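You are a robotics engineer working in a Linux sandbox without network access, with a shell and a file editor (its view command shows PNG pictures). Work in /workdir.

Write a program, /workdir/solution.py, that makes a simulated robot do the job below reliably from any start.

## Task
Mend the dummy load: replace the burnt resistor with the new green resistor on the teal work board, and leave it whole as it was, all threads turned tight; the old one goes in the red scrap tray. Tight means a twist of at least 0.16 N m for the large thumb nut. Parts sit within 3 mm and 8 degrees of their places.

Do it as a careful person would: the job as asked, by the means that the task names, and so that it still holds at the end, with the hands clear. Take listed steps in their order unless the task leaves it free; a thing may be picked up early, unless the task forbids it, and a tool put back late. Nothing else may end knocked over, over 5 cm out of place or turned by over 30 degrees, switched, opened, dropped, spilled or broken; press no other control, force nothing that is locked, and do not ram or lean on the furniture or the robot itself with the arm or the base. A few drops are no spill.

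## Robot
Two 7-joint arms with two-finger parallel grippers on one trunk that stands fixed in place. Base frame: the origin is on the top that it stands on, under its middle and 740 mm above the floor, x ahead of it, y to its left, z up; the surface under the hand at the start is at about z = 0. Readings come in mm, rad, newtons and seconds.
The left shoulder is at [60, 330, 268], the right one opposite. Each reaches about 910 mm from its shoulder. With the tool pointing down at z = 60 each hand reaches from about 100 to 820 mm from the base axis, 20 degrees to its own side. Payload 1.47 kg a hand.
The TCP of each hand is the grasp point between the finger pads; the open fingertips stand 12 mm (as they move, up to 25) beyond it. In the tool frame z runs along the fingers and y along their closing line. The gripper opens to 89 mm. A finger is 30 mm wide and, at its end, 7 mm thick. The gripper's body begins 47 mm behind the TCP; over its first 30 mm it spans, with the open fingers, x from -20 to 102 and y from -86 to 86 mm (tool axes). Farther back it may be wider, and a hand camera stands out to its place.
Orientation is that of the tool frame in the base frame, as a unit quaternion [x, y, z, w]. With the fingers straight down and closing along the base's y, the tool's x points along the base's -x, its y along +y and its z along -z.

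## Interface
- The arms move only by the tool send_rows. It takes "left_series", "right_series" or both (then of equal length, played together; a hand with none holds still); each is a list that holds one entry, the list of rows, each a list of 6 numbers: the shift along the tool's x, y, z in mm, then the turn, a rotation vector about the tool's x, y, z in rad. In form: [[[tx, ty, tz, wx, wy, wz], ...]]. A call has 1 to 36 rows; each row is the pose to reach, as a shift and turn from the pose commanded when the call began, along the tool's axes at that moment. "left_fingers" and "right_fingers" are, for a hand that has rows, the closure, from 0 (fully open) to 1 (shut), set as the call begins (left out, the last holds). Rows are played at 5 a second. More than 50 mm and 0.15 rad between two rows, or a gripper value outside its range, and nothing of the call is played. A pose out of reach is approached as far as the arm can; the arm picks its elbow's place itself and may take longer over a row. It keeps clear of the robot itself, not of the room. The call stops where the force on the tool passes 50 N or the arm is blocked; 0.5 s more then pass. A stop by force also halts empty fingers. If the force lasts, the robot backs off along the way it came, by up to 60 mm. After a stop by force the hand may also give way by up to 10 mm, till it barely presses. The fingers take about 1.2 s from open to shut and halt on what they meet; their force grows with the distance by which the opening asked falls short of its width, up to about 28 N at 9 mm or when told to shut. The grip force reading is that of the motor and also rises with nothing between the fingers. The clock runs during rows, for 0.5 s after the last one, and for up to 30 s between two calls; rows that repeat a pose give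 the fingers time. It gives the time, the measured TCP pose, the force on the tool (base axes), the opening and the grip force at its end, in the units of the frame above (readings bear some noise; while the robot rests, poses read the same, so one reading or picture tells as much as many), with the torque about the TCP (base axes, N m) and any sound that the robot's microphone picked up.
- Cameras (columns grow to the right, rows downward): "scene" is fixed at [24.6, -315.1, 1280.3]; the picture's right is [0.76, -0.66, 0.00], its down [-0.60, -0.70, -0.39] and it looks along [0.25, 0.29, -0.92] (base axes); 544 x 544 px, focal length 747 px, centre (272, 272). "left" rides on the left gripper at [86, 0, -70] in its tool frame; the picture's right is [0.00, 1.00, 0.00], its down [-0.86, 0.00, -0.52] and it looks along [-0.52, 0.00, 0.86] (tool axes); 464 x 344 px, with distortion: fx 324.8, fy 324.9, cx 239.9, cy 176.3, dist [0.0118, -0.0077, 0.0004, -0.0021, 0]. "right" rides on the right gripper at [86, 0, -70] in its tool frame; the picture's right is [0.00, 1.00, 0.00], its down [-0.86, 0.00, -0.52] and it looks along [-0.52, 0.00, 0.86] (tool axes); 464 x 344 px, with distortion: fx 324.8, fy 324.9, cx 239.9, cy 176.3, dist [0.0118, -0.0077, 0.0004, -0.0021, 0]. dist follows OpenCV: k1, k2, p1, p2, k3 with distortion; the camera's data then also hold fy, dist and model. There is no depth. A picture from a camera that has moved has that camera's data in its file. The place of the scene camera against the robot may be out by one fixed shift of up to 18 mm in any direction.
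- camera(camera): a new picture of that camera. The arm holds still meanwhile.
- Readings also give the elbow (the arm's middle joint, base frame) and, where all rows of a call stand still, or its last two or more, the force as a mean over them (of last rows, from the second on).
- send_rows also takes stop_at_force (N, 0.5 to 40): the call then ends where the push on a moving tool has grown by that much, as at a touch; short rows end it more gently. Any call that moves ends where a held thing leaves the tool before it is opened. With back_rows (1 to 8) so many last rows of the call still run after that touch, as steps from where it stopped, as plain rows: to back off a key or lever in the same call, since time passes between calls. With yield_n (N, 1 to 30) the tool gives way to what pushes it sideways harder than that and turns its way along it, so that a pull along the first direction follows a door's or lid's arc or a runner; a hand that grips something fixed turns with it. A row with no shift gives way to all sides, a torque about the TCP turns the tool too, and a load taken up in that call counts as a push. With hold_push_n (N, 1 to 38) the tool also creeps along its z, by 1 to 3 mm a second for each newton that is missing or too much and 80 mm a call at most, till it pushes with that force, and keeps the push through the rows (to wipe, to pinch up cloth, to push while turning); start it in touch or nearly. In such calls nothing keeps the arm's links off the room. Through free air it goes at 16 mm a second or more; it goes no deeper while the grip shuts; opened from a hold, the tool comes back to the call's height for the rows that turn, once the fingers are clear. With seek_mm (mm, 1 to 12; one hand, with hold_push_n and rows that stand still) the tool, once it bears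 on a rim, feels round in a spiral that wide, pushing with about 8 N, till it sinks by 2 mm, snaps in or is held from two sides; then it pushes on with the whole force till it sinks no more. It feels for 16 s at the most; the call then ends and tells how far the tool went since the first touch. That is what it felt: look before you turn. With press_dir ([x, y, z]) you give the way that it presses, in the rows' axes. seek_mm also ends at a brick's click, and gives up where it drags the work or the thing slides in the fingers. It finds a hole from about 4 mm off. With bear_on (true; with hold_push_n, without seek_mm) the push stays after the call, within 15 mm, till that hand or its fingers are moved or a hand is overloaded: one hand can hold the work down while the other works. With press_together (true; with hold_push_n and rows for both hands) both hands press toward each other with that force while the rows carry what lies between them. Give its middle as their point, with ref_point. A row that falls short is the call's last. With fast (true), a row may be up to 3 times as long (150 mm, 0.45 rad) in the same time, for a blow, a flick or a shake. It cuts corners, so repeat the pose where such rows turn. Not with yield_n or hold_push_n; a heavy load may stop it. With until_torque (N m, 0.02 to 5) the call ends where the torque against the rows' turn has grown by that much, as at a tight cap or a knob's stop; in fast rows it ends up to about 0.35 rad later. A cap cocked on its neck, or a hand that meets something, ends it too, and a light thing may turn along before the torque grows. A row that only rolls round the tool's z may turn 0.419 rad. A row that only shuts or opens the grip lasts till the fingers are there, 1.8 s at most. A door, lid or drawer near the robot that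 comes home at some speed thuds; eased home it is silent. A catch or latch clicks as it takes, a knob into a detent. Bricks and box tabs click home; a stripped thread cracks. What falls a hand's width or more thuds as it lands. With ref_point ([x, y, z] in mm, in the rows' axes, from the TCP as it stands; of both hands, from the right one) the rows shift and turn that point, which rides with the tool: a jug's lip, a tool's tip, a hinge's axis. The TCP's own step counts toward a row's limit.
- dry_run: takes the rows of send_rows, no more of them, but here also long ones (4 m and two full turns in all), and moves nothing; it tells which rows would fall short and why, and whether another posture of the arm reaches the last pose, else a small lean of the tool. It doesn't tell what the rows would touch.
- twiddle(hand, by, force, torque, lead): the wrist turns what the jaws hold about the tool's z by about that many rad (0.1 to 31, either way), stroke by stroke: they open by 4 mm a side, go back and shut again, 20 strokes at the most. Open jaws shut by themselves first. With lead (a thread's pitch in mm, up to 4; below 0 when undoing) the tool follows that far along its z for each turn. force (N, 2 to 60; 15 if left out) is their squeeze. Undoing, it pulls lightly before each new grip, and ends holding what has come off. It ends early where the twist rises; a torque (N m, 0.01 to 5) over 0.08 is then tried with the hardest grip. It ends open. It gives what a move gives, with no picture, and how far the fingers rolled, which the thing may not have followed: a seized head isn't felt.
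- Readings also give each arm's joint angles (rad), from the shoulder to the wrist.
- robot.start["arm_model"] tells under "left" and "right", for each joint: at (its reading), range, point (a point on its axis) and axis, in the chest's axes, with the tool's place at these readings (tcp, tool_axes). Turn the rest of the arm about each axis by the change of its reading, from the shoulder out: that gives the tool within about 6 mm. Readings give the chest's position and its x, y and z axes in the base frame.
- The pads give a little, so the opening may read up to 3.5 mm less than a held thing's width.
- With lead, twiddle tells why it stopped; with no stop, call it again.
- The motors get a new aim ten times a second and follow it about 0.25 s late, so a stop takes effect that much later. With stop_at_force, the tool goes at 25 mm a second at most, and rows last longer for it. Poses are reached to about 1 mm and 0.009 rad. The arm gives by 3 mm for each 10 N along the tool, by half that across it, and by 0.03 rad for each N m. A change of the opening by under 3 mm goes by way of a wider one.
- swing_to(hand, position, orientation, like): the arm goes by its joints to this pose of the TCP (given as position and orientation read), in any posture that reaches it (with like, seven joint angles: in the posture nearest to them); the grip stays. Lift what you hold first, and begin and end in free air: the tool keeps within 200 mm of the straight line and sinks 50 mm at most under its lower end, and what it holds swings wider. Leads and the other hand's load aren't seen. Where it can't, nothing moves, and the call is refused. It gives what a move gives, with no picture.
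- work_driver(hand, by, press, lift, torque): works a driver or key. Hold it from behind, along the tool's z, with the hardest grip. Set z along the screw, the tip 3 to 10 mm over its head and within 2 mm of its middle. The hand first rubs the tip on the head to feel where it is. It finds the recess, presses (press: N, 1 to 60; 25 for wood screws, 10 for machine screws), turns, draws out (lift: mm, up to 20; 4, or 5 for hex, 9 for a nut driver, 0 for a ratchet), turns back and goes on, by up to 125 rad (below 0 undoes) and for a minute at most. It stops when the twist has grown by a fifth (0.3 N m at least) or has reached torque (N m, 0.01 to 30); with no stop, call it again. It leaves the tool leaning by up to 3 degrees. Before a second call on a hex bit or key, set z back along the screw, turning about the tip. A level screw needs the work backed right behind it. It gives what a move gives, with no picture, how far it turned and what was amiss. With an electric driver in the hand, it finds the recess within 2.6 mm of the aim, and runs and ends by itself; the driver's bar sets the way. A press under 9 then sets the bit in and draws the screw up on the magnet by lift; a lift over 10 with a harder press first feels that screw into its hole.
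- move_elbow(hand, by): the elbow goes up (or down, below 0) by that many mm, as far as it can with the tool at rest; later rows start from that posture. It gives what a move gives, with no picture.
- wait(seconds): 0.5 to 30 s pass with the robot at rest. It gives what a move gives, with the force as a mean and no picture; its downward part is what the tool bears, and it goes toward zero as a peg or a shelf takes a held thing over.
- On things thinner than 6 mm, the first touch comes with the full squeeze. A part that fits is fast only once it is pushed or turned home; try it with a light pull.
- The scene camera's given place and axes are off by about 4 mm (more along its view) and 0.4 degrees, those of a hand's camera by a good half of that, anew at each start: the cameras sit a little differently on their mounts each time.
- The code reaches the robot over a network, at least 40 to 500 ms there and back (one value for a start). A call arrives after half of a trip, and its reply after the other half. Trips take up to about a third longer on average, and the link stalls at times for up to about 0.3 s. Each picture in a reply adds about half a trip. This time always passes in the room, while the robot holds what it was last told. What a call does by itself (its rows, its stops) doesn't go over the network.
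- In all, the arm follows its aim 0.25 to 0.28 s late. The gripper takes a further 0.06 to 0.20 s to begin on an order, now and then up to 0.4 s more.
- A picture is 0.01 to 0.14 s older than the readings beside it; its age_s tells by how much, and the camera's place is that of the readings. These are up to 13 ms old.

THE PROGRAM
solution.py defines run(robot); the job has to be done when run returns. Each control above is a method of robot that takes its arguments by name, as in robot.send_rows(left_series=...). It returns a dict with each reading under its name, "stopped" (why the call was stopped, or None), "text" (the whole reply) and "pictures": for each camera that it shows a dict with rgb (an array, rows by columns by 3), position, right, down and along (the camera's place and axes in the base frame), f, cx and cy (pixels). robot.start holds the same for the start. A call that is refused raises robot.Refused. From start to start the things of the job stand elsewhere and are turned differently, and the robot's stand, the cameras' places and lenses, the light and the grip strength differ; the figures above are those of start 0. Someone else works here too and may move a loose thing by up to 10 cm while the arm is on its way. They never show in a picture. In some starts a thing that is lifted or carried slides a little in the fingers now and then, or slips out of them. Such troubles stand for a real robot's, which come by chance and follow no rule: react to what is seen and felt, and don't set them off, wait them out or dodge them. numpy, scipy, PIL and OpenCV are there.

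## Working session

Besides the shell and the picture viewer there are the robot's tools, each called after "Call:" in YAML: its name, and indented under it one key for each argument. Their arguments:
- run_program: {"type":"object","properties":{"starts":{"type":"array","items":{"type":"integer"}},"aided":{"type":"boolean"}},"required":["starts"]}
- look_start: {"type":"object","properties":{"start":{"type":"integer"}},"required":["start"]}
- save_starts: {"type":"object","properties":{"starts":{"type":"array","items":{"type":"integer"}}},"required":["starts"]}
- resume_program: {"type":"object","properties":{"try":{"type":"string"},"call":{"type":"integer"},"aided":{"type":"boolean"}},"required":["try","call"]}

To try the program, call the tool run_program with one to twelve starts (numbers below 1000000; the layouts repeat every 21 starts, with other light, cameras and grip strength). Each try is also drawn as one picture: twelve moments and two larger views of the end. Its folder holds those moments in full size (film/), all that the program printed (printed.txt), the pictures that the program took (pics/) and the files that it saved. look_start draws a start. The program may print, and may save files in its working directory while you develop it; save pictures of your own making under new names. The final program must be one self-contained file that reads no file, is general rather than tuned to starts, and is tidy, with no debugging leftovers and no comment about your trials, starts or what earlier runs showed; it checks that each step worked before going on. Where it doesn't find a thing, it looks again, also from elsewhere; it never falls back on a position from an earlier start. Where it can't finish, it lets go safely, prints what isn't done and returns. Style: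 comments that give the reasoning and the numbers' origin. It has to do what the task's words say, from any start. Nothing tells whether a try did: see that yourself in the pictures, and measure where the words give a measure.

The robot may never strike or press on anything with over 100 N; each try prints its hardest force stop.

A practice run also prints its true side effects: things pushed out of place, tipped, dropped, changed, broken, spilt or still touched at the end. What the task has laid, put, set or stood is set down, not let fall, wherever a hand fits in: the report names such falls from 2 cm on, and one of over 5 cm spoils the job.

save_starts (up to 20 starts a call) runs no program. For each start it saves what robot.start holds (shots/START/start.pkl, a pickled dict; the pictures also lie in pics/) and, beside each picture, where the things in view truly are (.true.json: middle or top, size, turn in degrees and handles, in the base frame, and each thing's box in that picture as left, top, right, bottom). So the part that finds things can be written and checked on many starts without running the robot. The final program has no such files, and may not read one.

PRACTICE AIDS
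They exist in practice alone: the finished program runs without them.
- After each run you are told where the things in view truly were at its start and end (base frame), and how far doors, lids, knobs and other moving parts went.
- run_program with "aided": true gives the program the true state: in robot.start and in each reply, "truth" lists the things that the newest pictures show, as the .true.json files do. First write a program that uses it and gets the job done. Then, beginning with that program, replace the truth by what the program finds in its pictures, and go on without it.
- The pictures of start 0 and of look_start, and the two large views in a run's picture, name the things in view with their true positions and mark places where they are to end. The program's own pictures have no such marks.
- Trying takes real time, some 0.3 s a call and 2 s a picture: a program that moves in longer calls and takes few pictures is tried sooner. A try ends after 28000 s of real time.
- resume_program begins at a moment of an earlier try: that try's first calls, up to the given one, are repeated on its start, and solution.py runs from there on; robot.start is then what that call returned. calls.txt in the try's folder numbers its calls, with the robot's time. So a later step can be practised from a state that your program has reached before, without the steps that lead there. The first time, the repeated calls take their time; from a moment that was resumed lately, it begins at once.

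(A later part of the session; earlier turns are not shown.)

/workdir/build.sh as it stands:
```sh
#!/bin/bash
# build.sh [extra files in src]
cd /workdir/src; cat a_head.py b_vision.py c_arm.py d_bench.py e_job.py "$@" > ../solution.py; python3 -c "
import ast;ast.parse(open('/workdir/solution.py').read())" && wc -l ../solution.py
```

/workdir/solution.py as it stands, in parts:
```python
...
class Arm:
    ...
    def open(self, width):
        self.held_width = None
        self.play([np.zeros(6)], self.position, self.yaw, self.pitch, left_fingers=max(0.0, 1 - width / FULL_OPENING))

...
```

View /workdir/runs/033_start6/film.png

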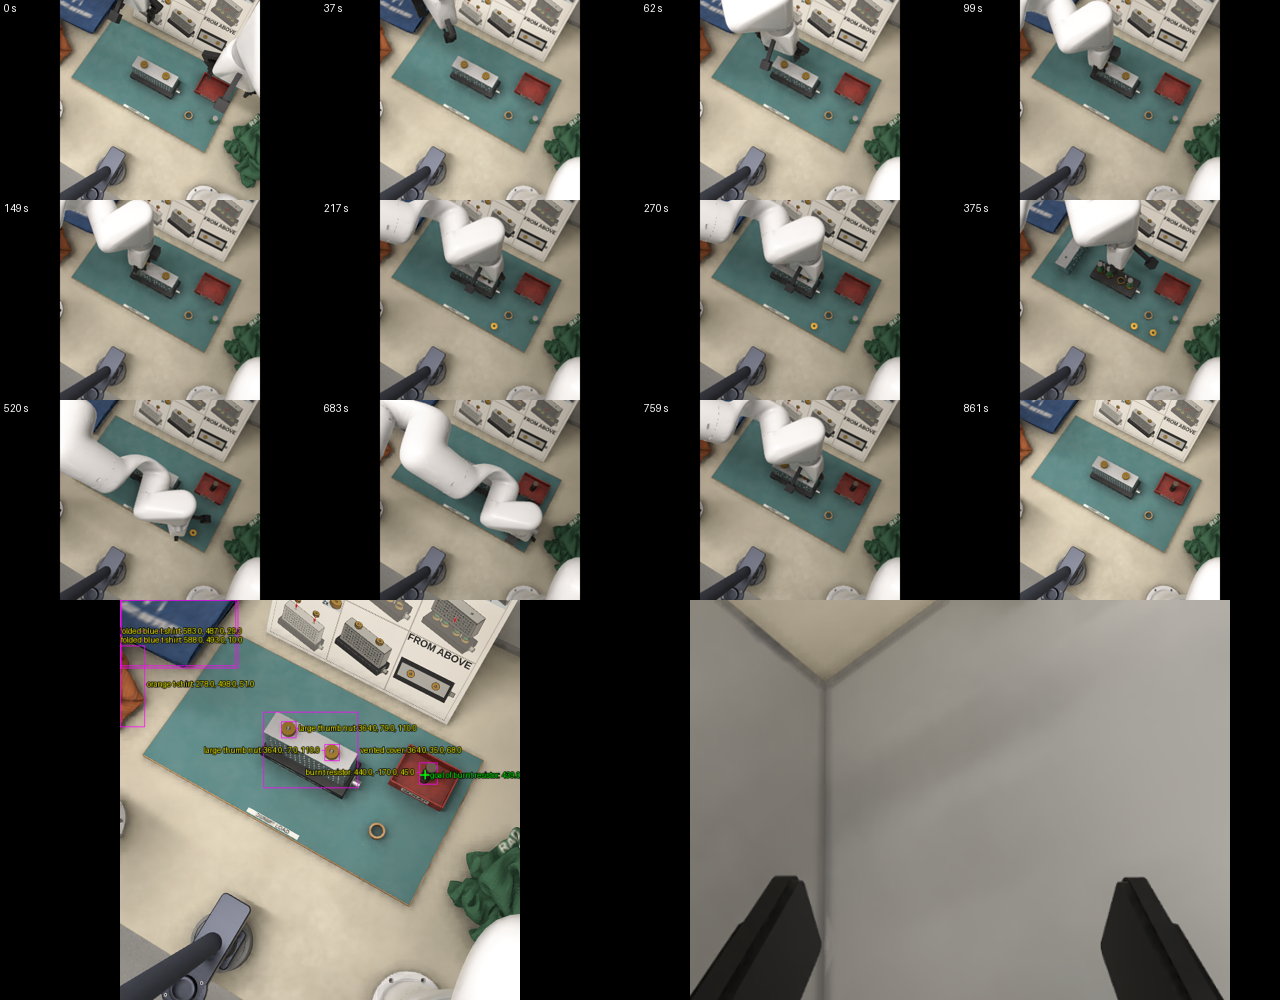

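```bash
cd /workdir && for s in 6 1 3; do tail -4 runs/033_start$s/log.txt | cut -c1-200; echo; done
```

```text
PIC 69 practice>check_scrap>find>confirm
  cand burnt resistor [('1.17/0.95', [440.4, -169.7, 45.0], [0.0, 0.0, 1.0]), ('1.17/0.95', [440.4, -169.7, 45.0], [0.0, 0.0, 1.0]), ('1.16/0.93', [440.3, -169.7, 45.0], [-0.0, -0.0, 1.0])] err [0.4 0
#503 t857.1 send_rows {} p [ 441.2 -170.1  327.5] yaw -75 q3 0.2 q7 -0.3 F [-0.1 -0.3 -0.6] Tz 0.0 w 36.4 
#504 t861.1 send_rows {} p [307.9 430.8 329.4] yaw 22 q3 -0.3 q7 0.3 F [1.7 0.7 0.2] Tz 0.02 w 36.4 

PIC 78 practice>check_scrap>find>confirm
  cand burnt resistor [('1.15/0.93', [396.0, -170.3, 45.0], [0.0, 0.0, 1.0]), ('1.15/0.93', [396.0, -170.3, 45.0], [0.0, 0.0, 1.0]), ('1.15/0.93', [396.0, -170.4, 45.0], [0.0, 0.0, 1.0])] err [ 0.  -0
#541 t981.4 send_rows {} p [ 394.8 -170.8  328.5] yaw -60 q3 0.3 q7 0.0 F [-0.6  0.4 -0.6] Tz -0.01 w 36.3 
#542 t985.4 send_rows {} p [309.5 432.2 329. ] yaw 22 q3 -0.4 q7 0.3 F [0.9 0.3 0.3] Tz 0.02 w 36.3 

PIC 70 practice>check_scrap>find>confirm
  cand burnt resistor [('1.09/0.97', [402.0, -60.8, 45.0], [0.0, 0.0, 1.0]), ('1.09/0.97', [402.0, -60.8, 45.0], [0.0, 0.0, 1.0])] err [0.  0.2 0. ] tilt 0
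#533 t885.7 send_rows {} p [400.5 -61.6 329.6] yaw -45 q3 0.2 q7 0.1 F [-0.5 -0.4  0.2] Tz 0.0 w 36.6 
#534 t889.1 send_rows {} p [309.4 431.4 326.7] yaw 22 q3 -0.3 q7 0.3 F [ 0.2 -0.8 -0.4] Tz -0.01 w 36.6 
```

```bash
cd /workdir && ./build.sh && awk 'length>120' solution.py | wc -l; grep -n -i "truth\|open(\"\|open('\|pickle\|trial\|earlier\|debug\|\bstart [0-9]\|practice\|sleep" solution.py; python3 -m pyflakes solution.py 2>&1 | head; python3 - <<'EOF'
import ast,re,collections
s=open('/workdir/solution.py').read(); t=ast.parse(s)
names=[n.name for n in ast.walk(t) if isinstance(n,(ast.FunctionDef,ast.ClassDef))]
names+=[x.id for n in t.body if isinstance(n,ast.Assign) for tg in n.targets for x in ast.walk(tg) if isinstance(x,ast.Name)]
for n in set(names):
    if len(re.findall(r'\b'+n+r'\b',s))<2: print('unused',n)
print(re.findall(r'\n{4,}',s)[:3], [l for l in s.split('\n') if l!=l.rstrip()][:3])
EOF
grep -n "print(" solution.py; md5sum solution.py; rm -rf src_v7; cp -r src src_v7
```

```text
1682 ../solution.py
0
539:        blocks: known things as (pose, size, top); later ones are drawn over earlier ones.
python3.13: No module named pyflakes
[] []
821:def footprint(kind, axis):
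1258:        foot = footprint(kind, axis) + 0.5 * UP
1351:                print(f"The {part.name}: {setback}. Trying again.")
1431:        foot = footprint(part.kind, tool_axes(0) @ self.grip.axis)
1551:            print(f"Left until the end: {trouble}.")
1678:            print(f"Stopped: {reason}. Not done: " + "; ".join(name for name, _ in steps[number:]) + ".")
1681:        print("The dummy load is mended, and the burnt resistor is in the scrap tray.")
1851bcef3ab1d7dc59abe166f96f63a8  solution.py
```

Call:
run_program:
  starts: [20,71,72,73,75,76,77,78,80,81,82,84]
  aided: false

```text
start 20: the program ran to its end; ended at 986 s after 495 calls; force stops 0; side effects: none; picture: runs/034_start20/film.png
truly, at the start (base frame, mm): green resistor middle [225.0, -46.0, 41.0], turned 160.0 degrees; vented cover middle [364.0, 36.0, 68.0], turned -90.0 degrees; large thumb nut middle [364.0, 79.0, 110.0], turned -90.0 degrees; large thumb nut middle [364.0, -7.0, 110.0], turned -90.0 degrees; red scrap tray top [217.0, -128.0, 13.0], turned 171.0 degrees; dummy load base middle [364.0, 28.0, 64.0], turned -90.0 degrees; teal work board middle [374.0, 36.0, 12.0], turned -90.0 degrees; dummy load leaflet middle [660.0, 41.0, 133.0], turned -88.0 degrees; red scrap tray middle [217.0, -128.0, 22.0], turned -9.0 degrees; green t-shirt middle [329.0, -418.0, 42.0], its own corners (two of the hem, then the upper outer ends) [[293.0, -297.0, 2.0], [195.0, -451.0, 11.0], [265.0, -476.0, 11.0], [343.0, -364.0, 1.0]], the middle of its top edge [277.0, -523.0, 8.0], 12% lying open; orange t-shirt middle [278.0, 498.0, 51.0], its own corners (two of the hem, then the upper outer ends) [[279.0, 584.0, 1.0], [250.0, 546.0, 2.0], [187.0, 420.0, 1.0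], [207.0, 564.0, 1.0]], the middle of its top edge [241.0, 444.0, 77.0], 11% lying open; folded blue t-shirt middle [582.0, 487.0, 29.0], turned -89.0 degrees; folded blue t-shirt middle [588.0, 494.0, 10.0], turned -91.0 degrees
truly, at the end (base frame, mm): vented cover middle [364.0, 36.0, 68.0], turned -90.0 degrees; large thumb nut middle [364.0, 79.0, 110.0], turned 4.0 degrees; large thumb nut middle [364.0, -7.0, 110.0], turned -31.0 degrees; burnt resistor middle [217.0, -129.0, 45.0], turned -10.0 degrees; red scrap tray top [217.0, -128.0, 13.0], turned 171.0 degrees; orange t-shirt middle [278.0, 498.0, 51.0], its own corners (two of the hem, then the upper outer ends) [[279.0, 584.0, 1.0], [250.0, 546.0, 2.0], [187.0, 420.0, 1.0], [207.0, 564.0, 1.0]], the middle of its top edge [241.0, 444.0, 77.0], 11% lying open; folded blue t-shirt middle [582.0, 487.0, 29.0], turned -89.0 degrees; folded blue t-shirt middle [588.0, 494.0, 10.0], turned -91.0 degrees
The dummy load is mended, and the burnt resistor is in the scrap tray.

start 71: the program ran to its end; ended at 915 s after 520 calls; force stops 0; side effects: none; picture: runs/034_start71/film.png
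truly, at the start (base frame, mm): green resistor middle [275.0, 130.0, 41.0], turned 28.0 degrees; vented cover middle [364.0, 36.0, 68.0], turned -90.0 degrees; large thumb nut middle [364.0, 79.0, 110.0], turned -90.0 degrees; large thumb nut middle [364.0, -7.0, 110.0], turned -90.0 degrees; red scrap tray top [221.0, -134.0, 13.0], turned 38.0 degrees; dummy load base middle [364.0, 28.0, 64.0], turned -90.0 degrees; teal work board middle [374.0, 36.0, 12.0], turned -90.0 degrees; dummy load leaflet middle [651.0, 6.0, 133.0], turned -90.0 degrees; red scrap tray middle [221.0, -134.0, 22.0], turned -142.0 degrees; orange t-shirt middle [278.0, 498.0, 51.0], its own corners (two of the hem, then the upper outer ends) [[279.0, 584.0, 1.0], [250.0, 546.0, 2.0], [187.0, 420.0, 1.0], [208.0, 564.0, 1.0]], the middle of its top edge [241.0, 444.0, 77.0], 11% lying open; green t-shirt middle [328.0, -418.0, 42.0], its own corners (two of the hem, then the upper outer ends) [[292.0, -297.0, 2.0], [195.0, -451.0, 11.0], [265.0, -476.0, 11.0], [342.0, -365.0, 1.0]], the middle of its top edge [277.0, -523.0, 8.0], 12% lying open; folded blue t-shirt middle [583.0, 487.0, 29.0], turned -89.0 degrees; folded blue t-shirt middle [588.0, 493.0, 10.0], turned -91.0 degrees
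truly, at the end (base frame, mm): vented cover middle [365.0, 35.0, 68.0], turned -90.0 degrees; large thumb nut middle [364.0, 79.0, 110.0], turned -4.0 degrees; large thumb nut middle [364.0, -7.0, 110.0], turned -28.0 degrees; burnt resistor middle [222.0, -134.0, 45.0], turned -142.0 degrees; red scrap tray top [221.0, -134.0, 13.0], turned 38.0 degrees; orange t-shirt middle [278.0, 498.0, 51.0], its own corners (two of the hem, then the upper outer ends) [[279.0, 584.0, 1.0], [250.0, 546.0, 2.0], [187.0, 420.0, 1.0], [208.0, 564.0, 1.0]], the middle of its top edge [241.0, 444.0, 77.0], 11% lying open; folded blue t-shirt middle [583.0, 487.0, 29.0], turned -89.0 degrees; folded blue t-shirt middle [588.0, 493.0, 10.0], turned -91.0 degrees
The cover: it sits askew in the fingers. Trying again.
The dummy load is mended, and the burnt resistor is in the scrap tray.

start 72: the program ran to its end; ended at 835 s after 490 calls; force stops 0; side effects: none; picture: runs/034_start72/film.png
truly, at the start (base frame, mm): green resistor middle [433.0, 95.0, 41.0], turned -176.0 degrees; vented cover middle [364.0, 36.0, 68.0], turned -90.0 degrees; large thumb nut middle [364.0, 79.0, 110.0], turned -90.0 degrees; large thumb nut middle [364.0, -7.0, 110.0], turned -90.0 degrees; red scrap tray top [229.0, -161.0, 13.0], turned 101.0 degrees; dummy load base middle [364.0, 28.0, 64.0], turned -90.0 degrees; red scrap tray middle [229.0, -161.0, 22.0], turned -79.0 degrees; teal work board middle [374.0, 36.0, 12.0], turned -90.0 degrees; green t-shirt middle [329.0, -418.0, 42.0], its own corners (two of the hem, then the upper outer ends) [[293.0, -297.0, 2.0], [195.0, -451.0, 11.0], [265.0, -476.0, 11.0], [343.0, -364.0, 1.0]], the middle of its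 top edge [277.0, -523.0, 8.0], 12% lying open; dummy load leaflet middle [666.0, 57.0, 133.0], turned -89.0 degrees
truly, at the end (base frame, mm): vented cover middle [365.0, 37.0, 68.0], turned -90.0 degrees; large thumb nut middle [364.0, 79.0, 110.0], turned 20.0 degrees; large thumb nut middle [364.0, -7.0, 110.0], turned 62.0 degrees; burnt resistor middle [229.0, -161.0, 45.0], turned -79.0 degrees; red scrap tray top [229.0, -161.0, 13.0], turned 101.0 degrees; orange t-shirt middle [278.0, 498.0, 51.0], its own corners (two of the hem, then the upper outer ends) [[279.0, 584.0, 1.0], [250.0, 546.0, 2.0], [187.0, 420.0, 1.0], [207.0, 564.0, 1.0]], the middle of its top edge [241.0, 444.0, 77.0], 11% lying open; folded blue t-shirt middle [582.0, 487.0, 29.0], turned -89.0 degrees; folded blue t-shirt middle [588.0, 494.0, 10.0], turned -91.0 degrees
The dummy load is mended, and the burnt resistor is in the scrap tray.

start 73: the program ran to its end; ended at 852 s after 475 calls; force stops 0; side effects: none; picture: runs/034_start73/film.png
truly, at the start (base frame, mm): green resistor middle [224.0, 97.0, 41.0], turned 153.0 degrees; vented cover middle [314.0, 36.0, 68.0], turned -90.0 degrees; large thumb nut middle [314.0, 79.0, 110.0], turned -90.0 degrees; large thumb nut middle [314.0, -7.0, 110.0], turned -90.0 degrees; red scrap tray top [223.0, -205.0, 13.0], turned 166.0 degrees; red scrap tray middle [223.0, -205.0, 22.0], turned -14.0 degrees; green t-shirt middle [279.0, -418.0, 42.0], its own corners (two of the hem, then the upper outer ends) [[243.0, -297.0, 2.0], [145.0, -451.0, 11.0], [215.0, -476.0, 11.0], [293.0, -364.0, 1.0]], the middle of its top edge [227.0, -523.0, 8.0], 12% lying open; dummy load leaflet middle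 [608.0, 31.0, 133.0], turned -92.0 degrees; dummy load base middle [314.0, 28.0, 64.0], turned -90.0 degrees; teal work board middle [324.0, 36.0, 12.0], turned -90.0 degrees
truly, at the end (base frame, mm): vented cover middle [315.0, 36.0, 68.0], turned -90.0 degrees; large thumb nut middle [314.0, 79.0, 110.0], turned 60.0 degrees; large thumb nut middle [314.0, -7.0, 110.0], turned -23.0 degrees; burnt resistor middle [223.0, -205.0, 45.0], turned -14.0 degrees; red scrap tray top [223.0, -205.0, 13.0], turned 166.0 degrees; folded blue t-shirt middle [532.0, 487.0, 29.0], turned -89.0 degrees; folded blue t-shirt middle [538.0, 494.0, 10.0], turned -91.0 degrees
The dummy load is mended, and the burnt resistor is in the scrap tray.

start 75: the program ran to its end; ended at 828 s after 480 calls; force stops 0; side effects: none; picture: runs/034_start75/film.png
truly, at the start (base frame, mm): green resistor middle [445.0, 147.0, 41.0], turned 68.0 degrees; vented cover middle [364.0, 136.0, 68.0], turned -90.0 degrees; large thumb nut middle [364.0, 179.0, 110.0], turned -90.0 degrees; large thumb nut middle [364.0, 93.0, 110.0], turned -90.0 degrees; red scrap tray top [439.0, -69.0, 13.0], turned 90.0 degrees; red scrap tray middle [439.0, -69.0, 22.0], turned -90.0 degrees; dummy load base middle [364.0, 128.0, 64.0], turned -90.0 degrees; dummy load leaflet middle [650.0, 158.0, 133.0], turned -89.0 degrees; teal work board middle [374.0, 136.0, 12.0], turned -90.0 degrees; orange t-shirt middle [278.0, 598.0, 51.0], its own corners (two of the hem, then the upper outer ends) [[279.0, 684.0, 1.0], [250.0, 646.0, 2.0], [187.0, 520.0, 1.0], [207.0, 664.0, 1.0]], the middle of its top edge [241.0, 544.0, 77.0], 11% lying open; folded blue t-shirt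 middle [582.0, 587.0, 29.0], turned -89.0 degrees; green t-shirt middle [329.0, -318.0, 42.0], its own corners (two of the hem, then the upper outer ends) [[293.0, -197.0, 2.0], [195.0, -351.0, 11.0], [265.0, -376.0, 11.0], [343.0, -264.0, 1.0]], the middle of its top edge [277.0, -423.0, 8.0], 12% lying open; folded blue t-shirt middle [588.0, 594.0, 10.0], turned -91.0 degrees
truly, at the end (base frame, mm): vented cover middle [362.0, 136.0, 68.0], turned -92.0 degrees; large thumb nut middle [363.0, 179.0, 110.0], turned 36.0 degrees; large thumb nut middle [360.0, 93.0, 110.0], turned 82.0 degrees; burnt resistor middle [438.0, -69.0, 45.0], turned -90.0 degrees; red scrap tray top [439.0, -69.0, 13.0], turned 90.0 degrees; orange t-shirt middle [278.0, 598.0, 51.0], its own corners (two of the hem, then the upper outer ends) [[279.0, 684.0, 1.0], [250.0, 646.0, 2.0], [187.0, 520.0, 1.0], [207.0, 664.0, 1.0]], the middle of its top edge [241.0, 544.0, 77.0], 11% lying open; dummy load base middle [361.0, 128.0, 64.0], turned -92.0 degrees; folded blue t-shirt middle [582.0, 587.0, 29.0], turned -89.0 degrees; teal work board middle [374.0, 136.0, 12.0], turned -90.0 degrees
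The dummy load is mended, and the burnt resistor is in the scrap tray.

start 76: the program ran to its end; ended at 971 s after 490 calls; force stops 0; side effects: none; picture: runs/034_start76/film.png
truly, at the start (base frame, mm): green resistor middle [272.0, 107.0, 41.0], turned 67.0 degrees; vented cover middle [364.0, 86.0, 68.0], turned -90.0 degrees; large thumb nut middle [364.0, 129.0, 110.0], turned -90.0 degrees; large thumb nut middle [364.0, 43.0, 110.0], turned -90.0 degrees; red scrap tray top [439.0, -119.0, 13.0], turned 90.0 degrees; red scrap tray middle [439.0, -119.0, 22.0], turned -90.0 degrees; dummy load base middle [364.0, 78.0, 64.0], turned -90.0 degrees; teal work board middle [374.0, 86.0, 12.0], turned -90.0 degrees; green t-shirt middle [329.0, -368.0, 42.0], its own corners (two of the hem, then the upper outer ends) [[293.0, -247.0, 2.0], [195.0, -401.0, 11.0], [265.0, -426.0, 11.0], [343.0, -314.0, 1.0]], the middle of its top edge [277.0, -473.0, 8.0], 12% lying open; dummy load leaflet middle [652.0, 49.0, 133.0], turned -90.0 degrees
truly, at the end (base frame, mm): vented cover middle [365.0, 86.0, 68.0], turned -90.0 degrees; large thumb nut middle [364.0, 129.0, 110.0], turned 88.0 degrees; large thumb nut middle [364.0, 43.0, 110.0], turned 56.0 degrees; burnt resistor middle [439.0, -118.0, 45.0], turned -90.0 degrees; red scrap tray top [439.0, -119.0, 13.0], turned 90.0 degrees; folded blue t-shirt middle [582.0, 537.0, 29.0], turned -89.0 degrees; folded blue t-shirt middle [588.0, 544.0, 10.0], turned -91.0 degrees
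The dummy load is mended, and the burnt resistor is in the scrap tray.

start 77: the program ran to its end; ended at 900 s after 536 calls; force stops 0; side effects: none; picture: runs/034_start77/film.png
truly, at the start (base frame, mm): green resistor middle [226.0, 44.0, 41.0], turned 103.0 degrees; vented cover middle [364.0, 136.0, 68.0], turned -90.0 degrees; large thumb nut middle [364.0, 179.0, 110.0], turned -90.0 degrees; large thumb nut middle [364.0, 93.0, 110.0], turned -90.0 degrees; red scrap tray top [354.0, -120.0, 13.0], turned -54.0 degrees; dummy load base middle [364.0, 128.0, 64.0], turned -90.0 degrees; teal work board middle [374.0, 136.0, 12.0], turned -90.0 degrees; dummy load leaflet middle [658.0, 106.0, 133.0], turned -89.0 degrees; red scrap tray middle [354.0, -120.0, 22.0], turned 126.0 degrees; orange t-shirt middle [278.0, 598.0, 51.0], its own corners (two of the hem, then the upper outer ends) [[279.0, 684.0, 1.0], [250.0, 646.0, 2.0], [187.0, 520.0, 1.0], [207.0, 664.0, 1.0]], the middle of its top edge [241.0, 544.0, 77.0], 11% lying open; green t-shirt middle [329.0, -318.0, 42.0], its own corners (two of the hem, then the upper outer ends) [[293.0, -197.0, 2.0], [195.0, -351.0, 11.0], [265.0, -376.0, 11.0], [343.0, -264.0, 1.0]], the middle of its top edge [277.0, -423.0, 8.0], 12% lying open
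truly, at the end (base frame, mm): vented cover middle [364.0, 136.0, 68.0], turned -90.0 degrees; large thumb nut middle [364.0, 179.0, 110.0], turned 44.0 degrees; large thumb nut middle [363.0, 93.0, 110.0], turned -42.0 degrees; burnt resistor middle [354.0, -121.0, 45.0], turned -54.0 degrees; red scrap tray top [354.0, -120.0, 13.0], turned -54.0 degrees; dummy load base middle [363.0, 128.0, 64.0], turned -90.0 degrees; folded blue t-shirt middle [582.0, 587.0, 29.0], turned -89.0 degrees; teal work board middle [374.0, 136.0, 12.0], turned -90.0 degrees
The second nut: it slipped out of the fingers. Trying again.
The dummy load is mended, and the burnt resistor is in the scrap tray.

start 78: the program ran to its end; ended at 833 s after 494 calls; force stops 0; side effects: none; picture: runs/034_start78/film.png
truly, at the start (base frame, mm): green resistor middle [365.0, 166.0, 41.0], turned -32.0 degrees; vented cover middle [314.0, 36.0, 68.0], turned -90.0 degrees; large thumb nut middle [314.0, 79.0, 110.0], turned -90.0 degrees; large thumb nut middle [314.0, -7.0, 110.0], turned -90.0 degrees; red scrap tray top [337.0, -181.0, 13.0], turned 163.0 degrees; red scrap tray middle [337.0, -181.0, 22.0], turned -17.0 degrees; dummy load leaflet middle [615.0, 78.0, 133.0], turned -89.0 degrees; dummy load base middle [314.0, 28.0, 64.0], turned -90.0 degrees; teal work board middle [324.0, 36.0, 12.0], turned -90.0 degrees; folded blue t-shirt middle [533.0, 487.0, 29.0], turned -89.0 degrees; orange t-shirt middle [228.0, 498.0, 51.0], its own corners (two of the hem, then the upper outer ends) [[229.0, 584.0, 1.0], [200.0, 546.0, 2.0], [137.0, 420.0, 1.0], [158.0, 564.0, 1.0]], the middle of its top edge [191.0, 444.0, 77.0], 11% lying open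; folded blue t-shirt middle [538.0, 493.0, 10.0], turned -91.0 degrees; green t-shirt middle [278.0, -418.0, 42.0], its own corners (two of the hem, then the upper outer ends) [[242.0, -297.0, 2.0], [145.0, -451.0, 11.0], [215.0, -476.0, 11.0], [292.0, -365.0, 1.0]], the middle of its top edge [227.0, -523.0, 8.0], 12% lying open
truly, at the end (base frame, mm): vented cover middle [314.0, 35.0, 68.0], turned -90.0 degrees; large thumb nut middle [314.0, 79.0, 110.0], turned 60.0 degrees; large thumb nut middle [314.0, -7.0, 110.0], turned -19.0 degrees; burnt resistor middle [336.0, -182.0, 45.0], turned -17.0 degrees; red scrap tray top [337.0, -181.0, 13.0], turned 163.0 degrees; folded blue t-shirt middle [533.0, 487.0, 29.0], turned -89.0 degrees; folded blue t-shirt middle [538.0, 493.0, 10.0], turned -91.0 degrees
The dummy load is mended, and the burnt resistor is in the scrap tray.

start 80: the program ran to its end; ended at 1238 s after 614 calls; force stops 0; side effects: none; picture: runs/034_start80/film.png
truly, at the start (base frame, mm): green resistor middle [243.0, 52.0, 41.0], turned 65.0 degrees; vented cover middle [364.0, 36.0, 68.0], turned -90.0 degrees; large thumb nut middle [364.0, 79.0, 110.0], turned -90.0 degrees; large thumb nut middle [364.0, -7.0, 110.0], turned -90.0 degrees; red scrap tray top [363.0, -203.0, 13.0], turned 146.0 degrees; dummy load base middle [364.0, 28.0, 64.0], turned -90.0 degrees; red scrap tray middle [363.0, -203.0, 22.0], turned -34.0 degrees; teal work board middle [374.0, 36.0, 12.0], turned -90.0 degrees; dummy load leaflet middle [656.0, 57.0, 133.0], turned -93.0 degrees; green t-shirt middle [329.0, -418.0, 42.0], its own corners (two of the hem, then the upper outer ends) [[293.0, -297.0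, 2.0], [195.0, -451.0, 11.0], [265.0, -476.0, 11.0], [343.0, -364.0, 1.0]], the middle of its top edge [277.0, -523.0, 8.0], 12% lying open; orange t-shirt middle [278.0, 498.0, 51.0], its own corners (two of the hem, then the upper outer ends) [[279.0, 584.0, 1.0], [250.0, 546.0, 2.0], [187.0, 420.0, 1.0], [207.0, 564.0, 1.0]], the middle of its top edge [241.0, 444.0, 77.0], 11% lying open
truly, at the end (base frame, mm): green resistor middle [365.0, 98.0, 65.0], turned -90.0 degrees; green resistor middle [365.0, 60.0, 65.0], turned -90.0 degrees; green resistor middle [243.0, 52.0, 41.0], turned 65.0 degrees; vented cover middle [365.0, 36.0, 68.0], turned -90.0 degrees; large thumb nut middle [555.0, 75.0, 14.0], turned -115.0 degrees; large thumb nut middle [365.0, -7.0, 110.0], turned -90.0 degrees; burnt resistor middle [365.0, 12.0, 65.0], turned -90.0 degrees; red scrap tray top [363.0, -203.0, 13.0], turned 146.0 degrees; orange t-shirt middle [278.0, 498.0, 51.0], its own corners (two of the hem, then the upper outer ends) [[279.0, 584.0, 1.0], [250.0, 546.0, 2.0], [187.0, 420.0, 1.0], [207.0, 564.0, 1.0]], the middle of its top edge [241.0, 444.0, 77.0], 11% lying open; folded blue t-shirt middle [582.0, 487.0, 29.0], turned -89.0 degrees; folded blue t-shirt middle [588.0, 494.0, 10.0], turned -91.0 degrees
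The first nut: it slipped out of the fingers. Trying again.
The first nut: the fingers could not get round it. Trying again.
The first nut: stopped in row 1 (left hand): the arm was blocked (hand on something outside); the commanded pose is now the measured one. Trying again.
The first nut: the fingers could not get round it. Trying again.
The first nut: stopped in row 5 (left hand): the arm was blocked (hand on something outside); the commanded pose is now the measured one. Trying again.
The first nut: the fingers could not get round it. Trying again.
The first nut: stopped in row 6 (left hand): the arm was blocked (hand on something outside); the commanded pose is now the measured one. Trying again.
The first nut: the fingers could not get round it. Trying again.
The first nut: stopped in row 5 (left hand): the arm was blocked (hand on something outside); the commanded pose is now the measured one. Trying again.
The first nut: stopped in row 5 (left hand): the arm was blocked (hand on something outside); the commanded pose is now the measured one. Trying again.
The first nut: stopped in row 6 (left hand): the arm was blocked (hand on something outside); the commanded pose is now the measured one. Trying again.
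The first nut: the fingers could not get round it. Trying again.
Stopped: the first nut did not get there in 12 tries. Not done: take off the first nut; take off the second nut; take off the cover; take out the burnt resistor; plug in the new resistor; put the cover back; screw on and tighten the first nut; screw on and tighten the second nut; check the closed load; leave the burnt resistor in the scrap tray.

start 81: the program ran to its end; ended at 827 s after 488 calls; force stops 0; side effects: none; picture: runs/034_start81/film.png
truly, at the start (base frame, mm): green resistor middle [361.0, -45.0, 41.0], turned 41.0 degrees; vented cover middle [364.0, 136.0, 68.0], turned -90.0 degrees; large thumb nut middle [364.0, 179.0, 110.0], turned -90.0 degrees; large thumb nut middle [364.0, 93.0, 110.0], turned -90.0 degrees; red scrap tray top [439.0, -69.0, 13.0], turned 90.0 degrees; dummy load base middle [364.0, 128.0, 64.0], turned -90.0 degrees; teal work board middle [374.0, 136.0, 12.0], turned -90.0 degrees; red scrap tray middle [439.0, -69.0, 22.0], turned -90.0 degrees; dummy load leaflet middle [665.0, 128.0, 133.0], turned -89.0 degrees; green t-shirt middle [328.0, -318.0, 42.0], its own corners (two of the hem, then the upper outer ends) [[292.0, -197.0, 2.0], [195.0, -351.0, 11.0], [265.0, -376.0, 11.0], [342.0, -265.0, 1.0]], the middle of its top edge [277.0, -423.0, 8.0], 12% lying open; orange t-shirt middle [278.0, 598.0, 51.0], its own corners (two of the hem, then the upper outer ends) [[279.0, 684.0, 1.0], [250.0, 646.0, 2.0], [187.0, 520.0, 1.0], [208.0, 664.0, 1.0]], the middle of its top edge [241.0, 544.0, 77.0], 11% lying open
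truly, at the end (base frame, mm): vented cover middle [365.0, 136.0, 68.0], turned -90.0 degrees; large thumb nut middle [364.0, 179.0, 110.0], turned 81.0 degrees; large thumb nut middle [364.0, 93.0, 110.0], turned -4.0 degrees; burnt resistor middle [439.0, -70.0, 45.0], turned -91.0 degrees; red scrap tray top [439.0, -69.0, 13.0], turned 90.0 degrees; orange t-shirt middle [278.0, 598.0, 51.0], its own corners (two of the hem, then the upper outer ends) [[279.0, 684.0, 1.0], [250.0, 646.0, 2.0], [187.0, 520.0, 1.0], [208.0, 664.0, 1.0]], the middle of its top edge [241.0, 544.0, 77.0], 11% lying open; dummy load base middle [364.0, 128.0, 64.0], turned -90.0 degrees; folded blue t-shirt middle [583.0, 587.0, 29.0], turned -89.0 degrees; teal work board middle [374.0, 136.0, 12.0], turned -90.0 degrees
The dummy load is mended, and the burnt resistor is in the scrap tray.

start 82: the program ran to its end; ended at 814 s after 474 calls; force stops 0; side effects: none; picture: runs/034_start82/film.png
truly, at the start (base frame, mm): green resistor middle [245.0, 41.0, 41.0], turned 161.0 degrees; vented cover middle [364.0, 36.0, 68.0], turned -90.0 degrees; large thumb nut middle [364.0, 79.0, 110.0], turned -90.0 degrees; large thumb nut middle [364.0, -7.0, 110.0], turned -90.0 degrees; red scrap tray top [244.0, -52.0, 13.0], turned 157.0 degrees; dummy load base middle [364.0, 28.0, 64.0], turned -90.0 degrees; teal work board middle [374.0, 36.0, 12.0], turned -90.0 degrees; red scrap tray middle [244.0, -52.0, 22.0], turned -23.0 degrees; dummy load leaflet middle [653.0, 20.0, 133.0], turned -92.0 degrees; orange t-shirt middle [278.0, 498.0, 51.0], its own corners (two of the hem, then the upper outer ends) [[279.0, 584.0, 1.0], [250.0, 546.0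, 2.0], [187.0, 420.0, 1.0], [207.0, 564.0, 1.0]], the middle of its top edge [241.0, 444.0, 77.0], 11% lying open; green t-shirt middle [329.0, -418.0, 42.0], its own corners (two of the hem, then the upper outer ends) [[293.0, -297.0, 2.0], [195.0, -451.0, 11.0], [265.0, -476.0, 11.0], [343.0, -364.0, 1.0]], the middle of its top edge [277.0, -523.0, 8.0], 12% lying open; folded blue t-shirt middle [582.0, 487.0, 29.0], turned -89.0 degrees; folded blue t-shirt middle [588.0, 494.0, 10.0], turned -91.0 degrees
truly, at the end (base frame, mm): vented cover middle [365.0, 36.0, 68.0], turned -90.0 degrees; large thumb nut middle [364.0, 79.0, 110.0], turned 8.0 degrees; large thumb nut middle [364.0, -7.0, 110.0], turned 100.0 degrees; burnt resistor middle [245.0, -52.0, 45.0], turned -23.0 degrees; red scrap tray top [244.0, -52.0, 13.0], turned 157.0 degrees; orange t-shirt middle [278.0, 498.0, 51.0], its own corners (two of the hem, then the upper outer ends) [[279.0, 584.0, 1.0], [250.0, 546.0, 2.0], [187.0, 420.0, 1.0], [207.0, 564.0, 1.0]], the middle of its top edge [241.0, 444.0, 77.0], 11% lying open; folded blue t-shirt middle [582.0, 487.0, 29.0], turned -89.0 degrees; folded blue t-shirt middle [588.0, 494.0, 10.0], turned -91.0 degrees
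The dummy load is mended, and the burnt resistor is in the scrap tray.

start 84: the program ran to its end; ended at 867 s after 489 calls; force stops 0; side effects: none; picture: runs/034_start84/film.png
truly, at the start (base frame, mm): green resistor middle [233.0, -31.0, 41.0], turned -142.0 degrees; vented cover middle [364.0, 86.0, 68.0], turned -90.0 degrees; large thumb nut middle [364.0, 129.0, 110.0], turned -90.0 degrees; large thumb nut middle [364.0, 43.0, 110.0], turned -90.0 degrees; red scrap tray top [439.0, -119.0, 13.0], turned 90.0 degrees; red scrap tray middle [439.0, -119.0, 22.0], turned -90.0 degrees; dummy load base middle [364.0, 78.0, 64.0], turned -90.0 degrees; teal work board middle [374.0, 86.0, 12.0], turned -90.0 degrees; dummy load leaflet middle [661.0, 75.0, 133.0], turned -87.0 degrees; green t-shirt middle [329.0, -368.0, 42.0], its own corners (two of the hem, then the upper outer ends) [[293.0, -247.0, 2.0], [195.0, -401.0, 11.0], [265.0, -426.0, 11.0], [343.0, -314.0, 1.0]], the middle of its top edge [277.0, -473.0, 8.0], 12% lying open
truly, at the end (base frame, mm): vented cover middle [364.0, 86.0, 68.0], turned -90.0 degrees; large thumb nut middle [363.0, 129.0, 110.0], turned 89.0 degrees; large thumb nut middle [364.0, 43.0, 110.0], turned 56.0 degrees; burnt resistor middle [439.0, -119.0, 45.0], turned -90.0 degrees; red scrap tray top [439.0, -119.0, 13.0], turned 90.0 degrees; folded blue t-shirt middle [582.0, 537.0, 29.0], turned -89.0 degrees
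The dummy load is mended, and the burnt resistor is in the scrap tray.
```

View /workdir/runs/034_start80/film.png

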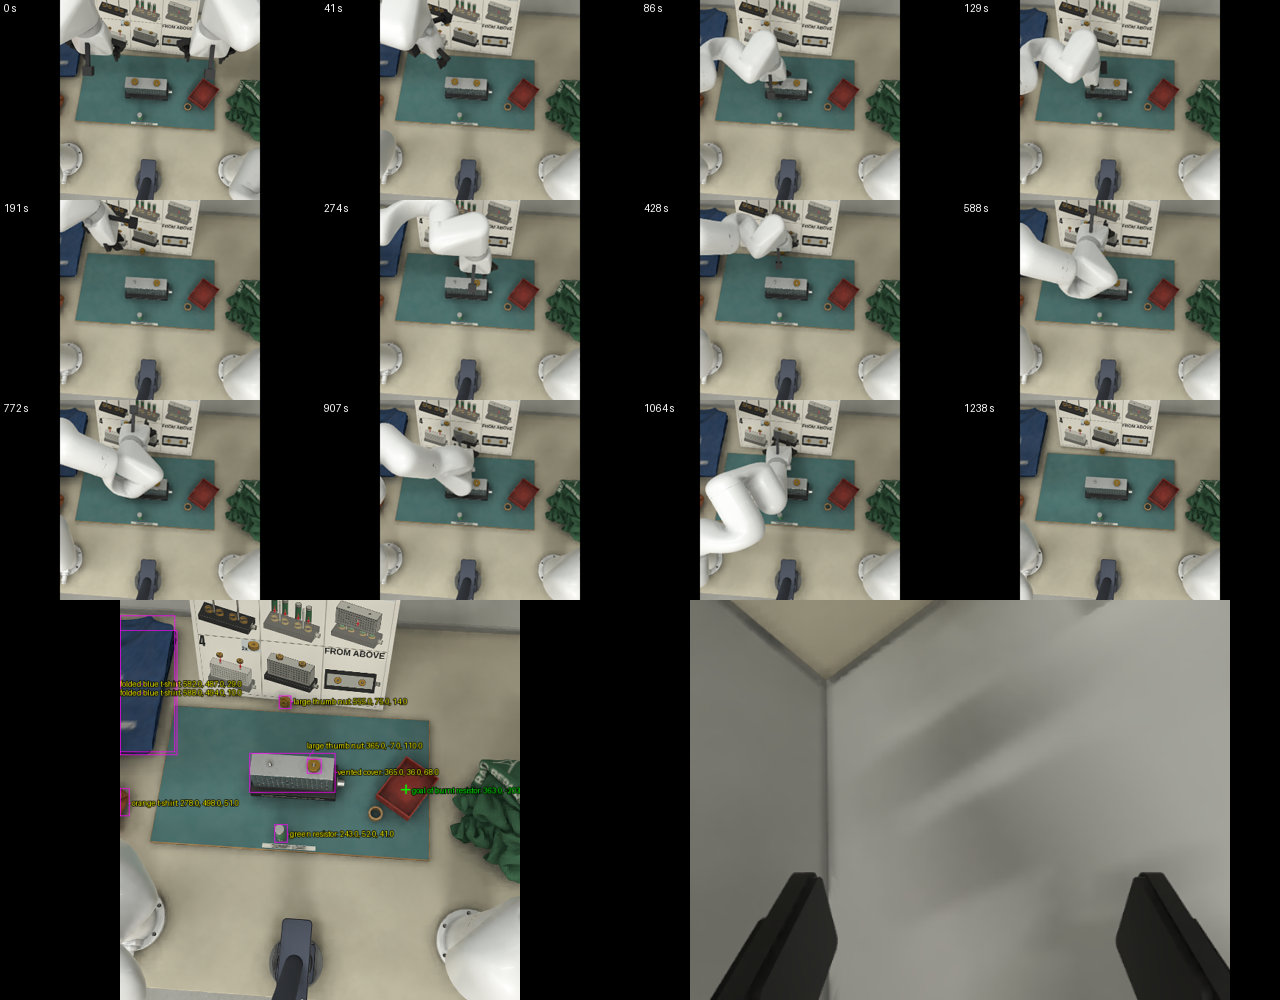

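```bash
cd /workdir && ls runs/034_start80 runs/034_start80/pics | head -30; ls runs/034_start80/pics | wc -l; sed -n 66,150p runs/034_start80/calls.txt | cut -c1-200
```

```text
runs/034_start80:
calls.txt
film
film.png
pics
printed.txt
solution.py

runs/034_start80/pics:
000_left.json
000_left.png
000_right.json
000_right.png
000_scene.json
000_scene.png
005_left.json
005_left.png
007_left.json
007_left.png
010_left.json
010_left.png
013_left.json
013_left.png
015_left.json
015_left.png
018_left.json
018_left.png
020_left.json
020_left.png
023_left.json
276
66 142.8 s send_rows
67 144.2 s send_rows
68 147.4 s send_rows
69 148.7 s send_rows
70 150.0 s send_rows
71 152.0 s send_rows
72 154.3 s dry_run
73 154.7 s dry_run
74 155.0 s dry_run
75 155.3 s dry_run
76 155.7 s dry_run
77 156.1 s dry_run
78 156.4 s dry_run
79 156.7 s dry_run
80 158.0 s send_rows
81 159.8 s send_rows
82 161.5 s send_rows
83 163.0 s send_rows
84 167.4 s send_rows
85 168.6 s swing_to
86 168.9 s dry_run
87 170.8 s send_rows
88 171.1 s camera
89 171.8 s dry_run
90 175.9 s send_rows
91 176.2 s camera
92 181.7 s send_rows
93 182.1 s camera
94 184.1 s send_rows
95 184.5 s camera
96 186.8 s send_rows
97 187.1 s camera
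98 188.1 s dry_run
99 191.5 s send_rows
100 194.9 s send_rows
101 195.3 s camera
102 196.5 s dry_run
103 200.5 s send_rows
104 200.9 s camera
105 201.9 s dry_run
106 203.4 s send_rows
107 207.4 s send_rows
108 214.6 s send_rows
109 215.0 s camera
110 217.7 s send_rows
111 218.1 s dry_run
112 220.1 s send_rows
113 223.8 s send_rows
114 224.1 s camera
115 224.7 s dry_run
116 227.0 s send_rows
117 227.3 s camera
118 232.2 s send_rows
119 232.5 s camera
120 233.9 s dry_run
121 237.3 s send_rows
122 240.8 s send_rows
123 241.1 s camera
124 242.0 s dry_run
125 243.1 s send_rows
126 246.3 s send_rows
127 249.6 s send_rows
128 256.8 s send_rows
129 257.1 s camera
130 259.9 s send_rows
131 260.2 s dry_run
132 262.2 s send_rows
133 265.7 s send_rows
134 266.1 s camera
135 266.6 s dry_run
136 268.9 s send_rows
137 269.2 s camera
138 274.1 s send_rows
139 274.4 s camera
140 275.6 s dry_run
141 277.9 s send_rows
142 278.2 s camera
143 279.3 s dry_run
144 283.3 s send_rows
145 283.7 s camera
146 284.6 s dry_run
147 285.6 s send_rows
148 289.9 s send_rows
149 297.1 s send_rows
150 297.4 s camera
```

```bash
cd /workdir && ls runs/034_start80/pics | grep png | tr '\n' ' '; python3 - <<'EOF'
import cv2,glob,numpy as np
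fs=sorted(glob.glob('/workdir/runs/034_start80/pics/*_left.png'))
fs=[f for f in fs if int(f.split('/')[-1][:3])>=88]
sel=fs[:12]
ims=[]
for f in sel:
    im=cv2.imread(f); cv2.putText(im,f.split('/')[-1][:3],(5,20),0,0.7,(0,0,255),2); ims.append(im)
cv2.imwrite('/workdir/tmp/m80.png',np.vstack([np.hstack(ims[i:i+3]) for i in range(0,12,3)]))
EOF
```

```text
000_left.png 000_right.png 000_scene.png 005_left.png 007_left.png 010_left.png 013_left.png 015_left.png 018_left.png 020_left.png 023_left.png 030_left.png 033_left.png 039_left.png 042_left.png 110_left.png 113_left.png 116_left.png 118_left.png 120_left.png 125_left.png 128_left.png 135_left.png 140_left.png 144_left.png 146_left.png 151_left.png 158_left.png 163_left.png 166_left.png 169_left.png 172_left.png 175_left.png 181_left.png 187_left.png 190_left.png 192_left.png 198_left.png 202_left.png 207_left.png 214_left.png 219_left.png 223_left.png 225_left.png 229_left.png 232_left.png 238_left.png 248_left.png 254_left.png 259_left.png 262_left.png 268_left.png 273_left.png 276_left.png 278_left.png 283_left.png 289_left.png 295_left.png 298_left.png 300_left.png 304_left.png 309_left.png 315_left.png 319_left.png 325_left.png 331_left.png 334_left.png 347_left.png 352_left.png 358_left.png 361_left.png 363_left.png 367_left.png 374_left.png 379_left.png 382_left.png 384_left.png 391_left.png 397_left.png 402_left.png 405_left.png 407_left.png 413_left.png 418_left.png 424_left.png 426_left.png 430_left.png 443_left.png 449_left.png 454_left.png 458_left.png 460_left.png 465_left.png 471_left.png 476_left.png 479_left.png 482_left.png 487_left.png 492_left.png 496_left.png 501_left.png 506_left.png 512_left.png 515_left.png 517_left.png 520_left.png 523_left.png 528_left.png 534_left.png 537_left.png 539_left.png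 543_left.png 546_left.png 558_left.png 565_left.png 570_left.png 573_left.png 575_left.png 582_left.png 585_left.png 598_left.png 603_left.png 605_left.png 609_left.png 622_left.png 628_left.png 632_left.png 637_left.png 641_left.png 647_left.png 651_left.png 654_left.png 656_left.png 658_left.png 661_left.png 664_left.png 666_left.png 669_left.png 
```

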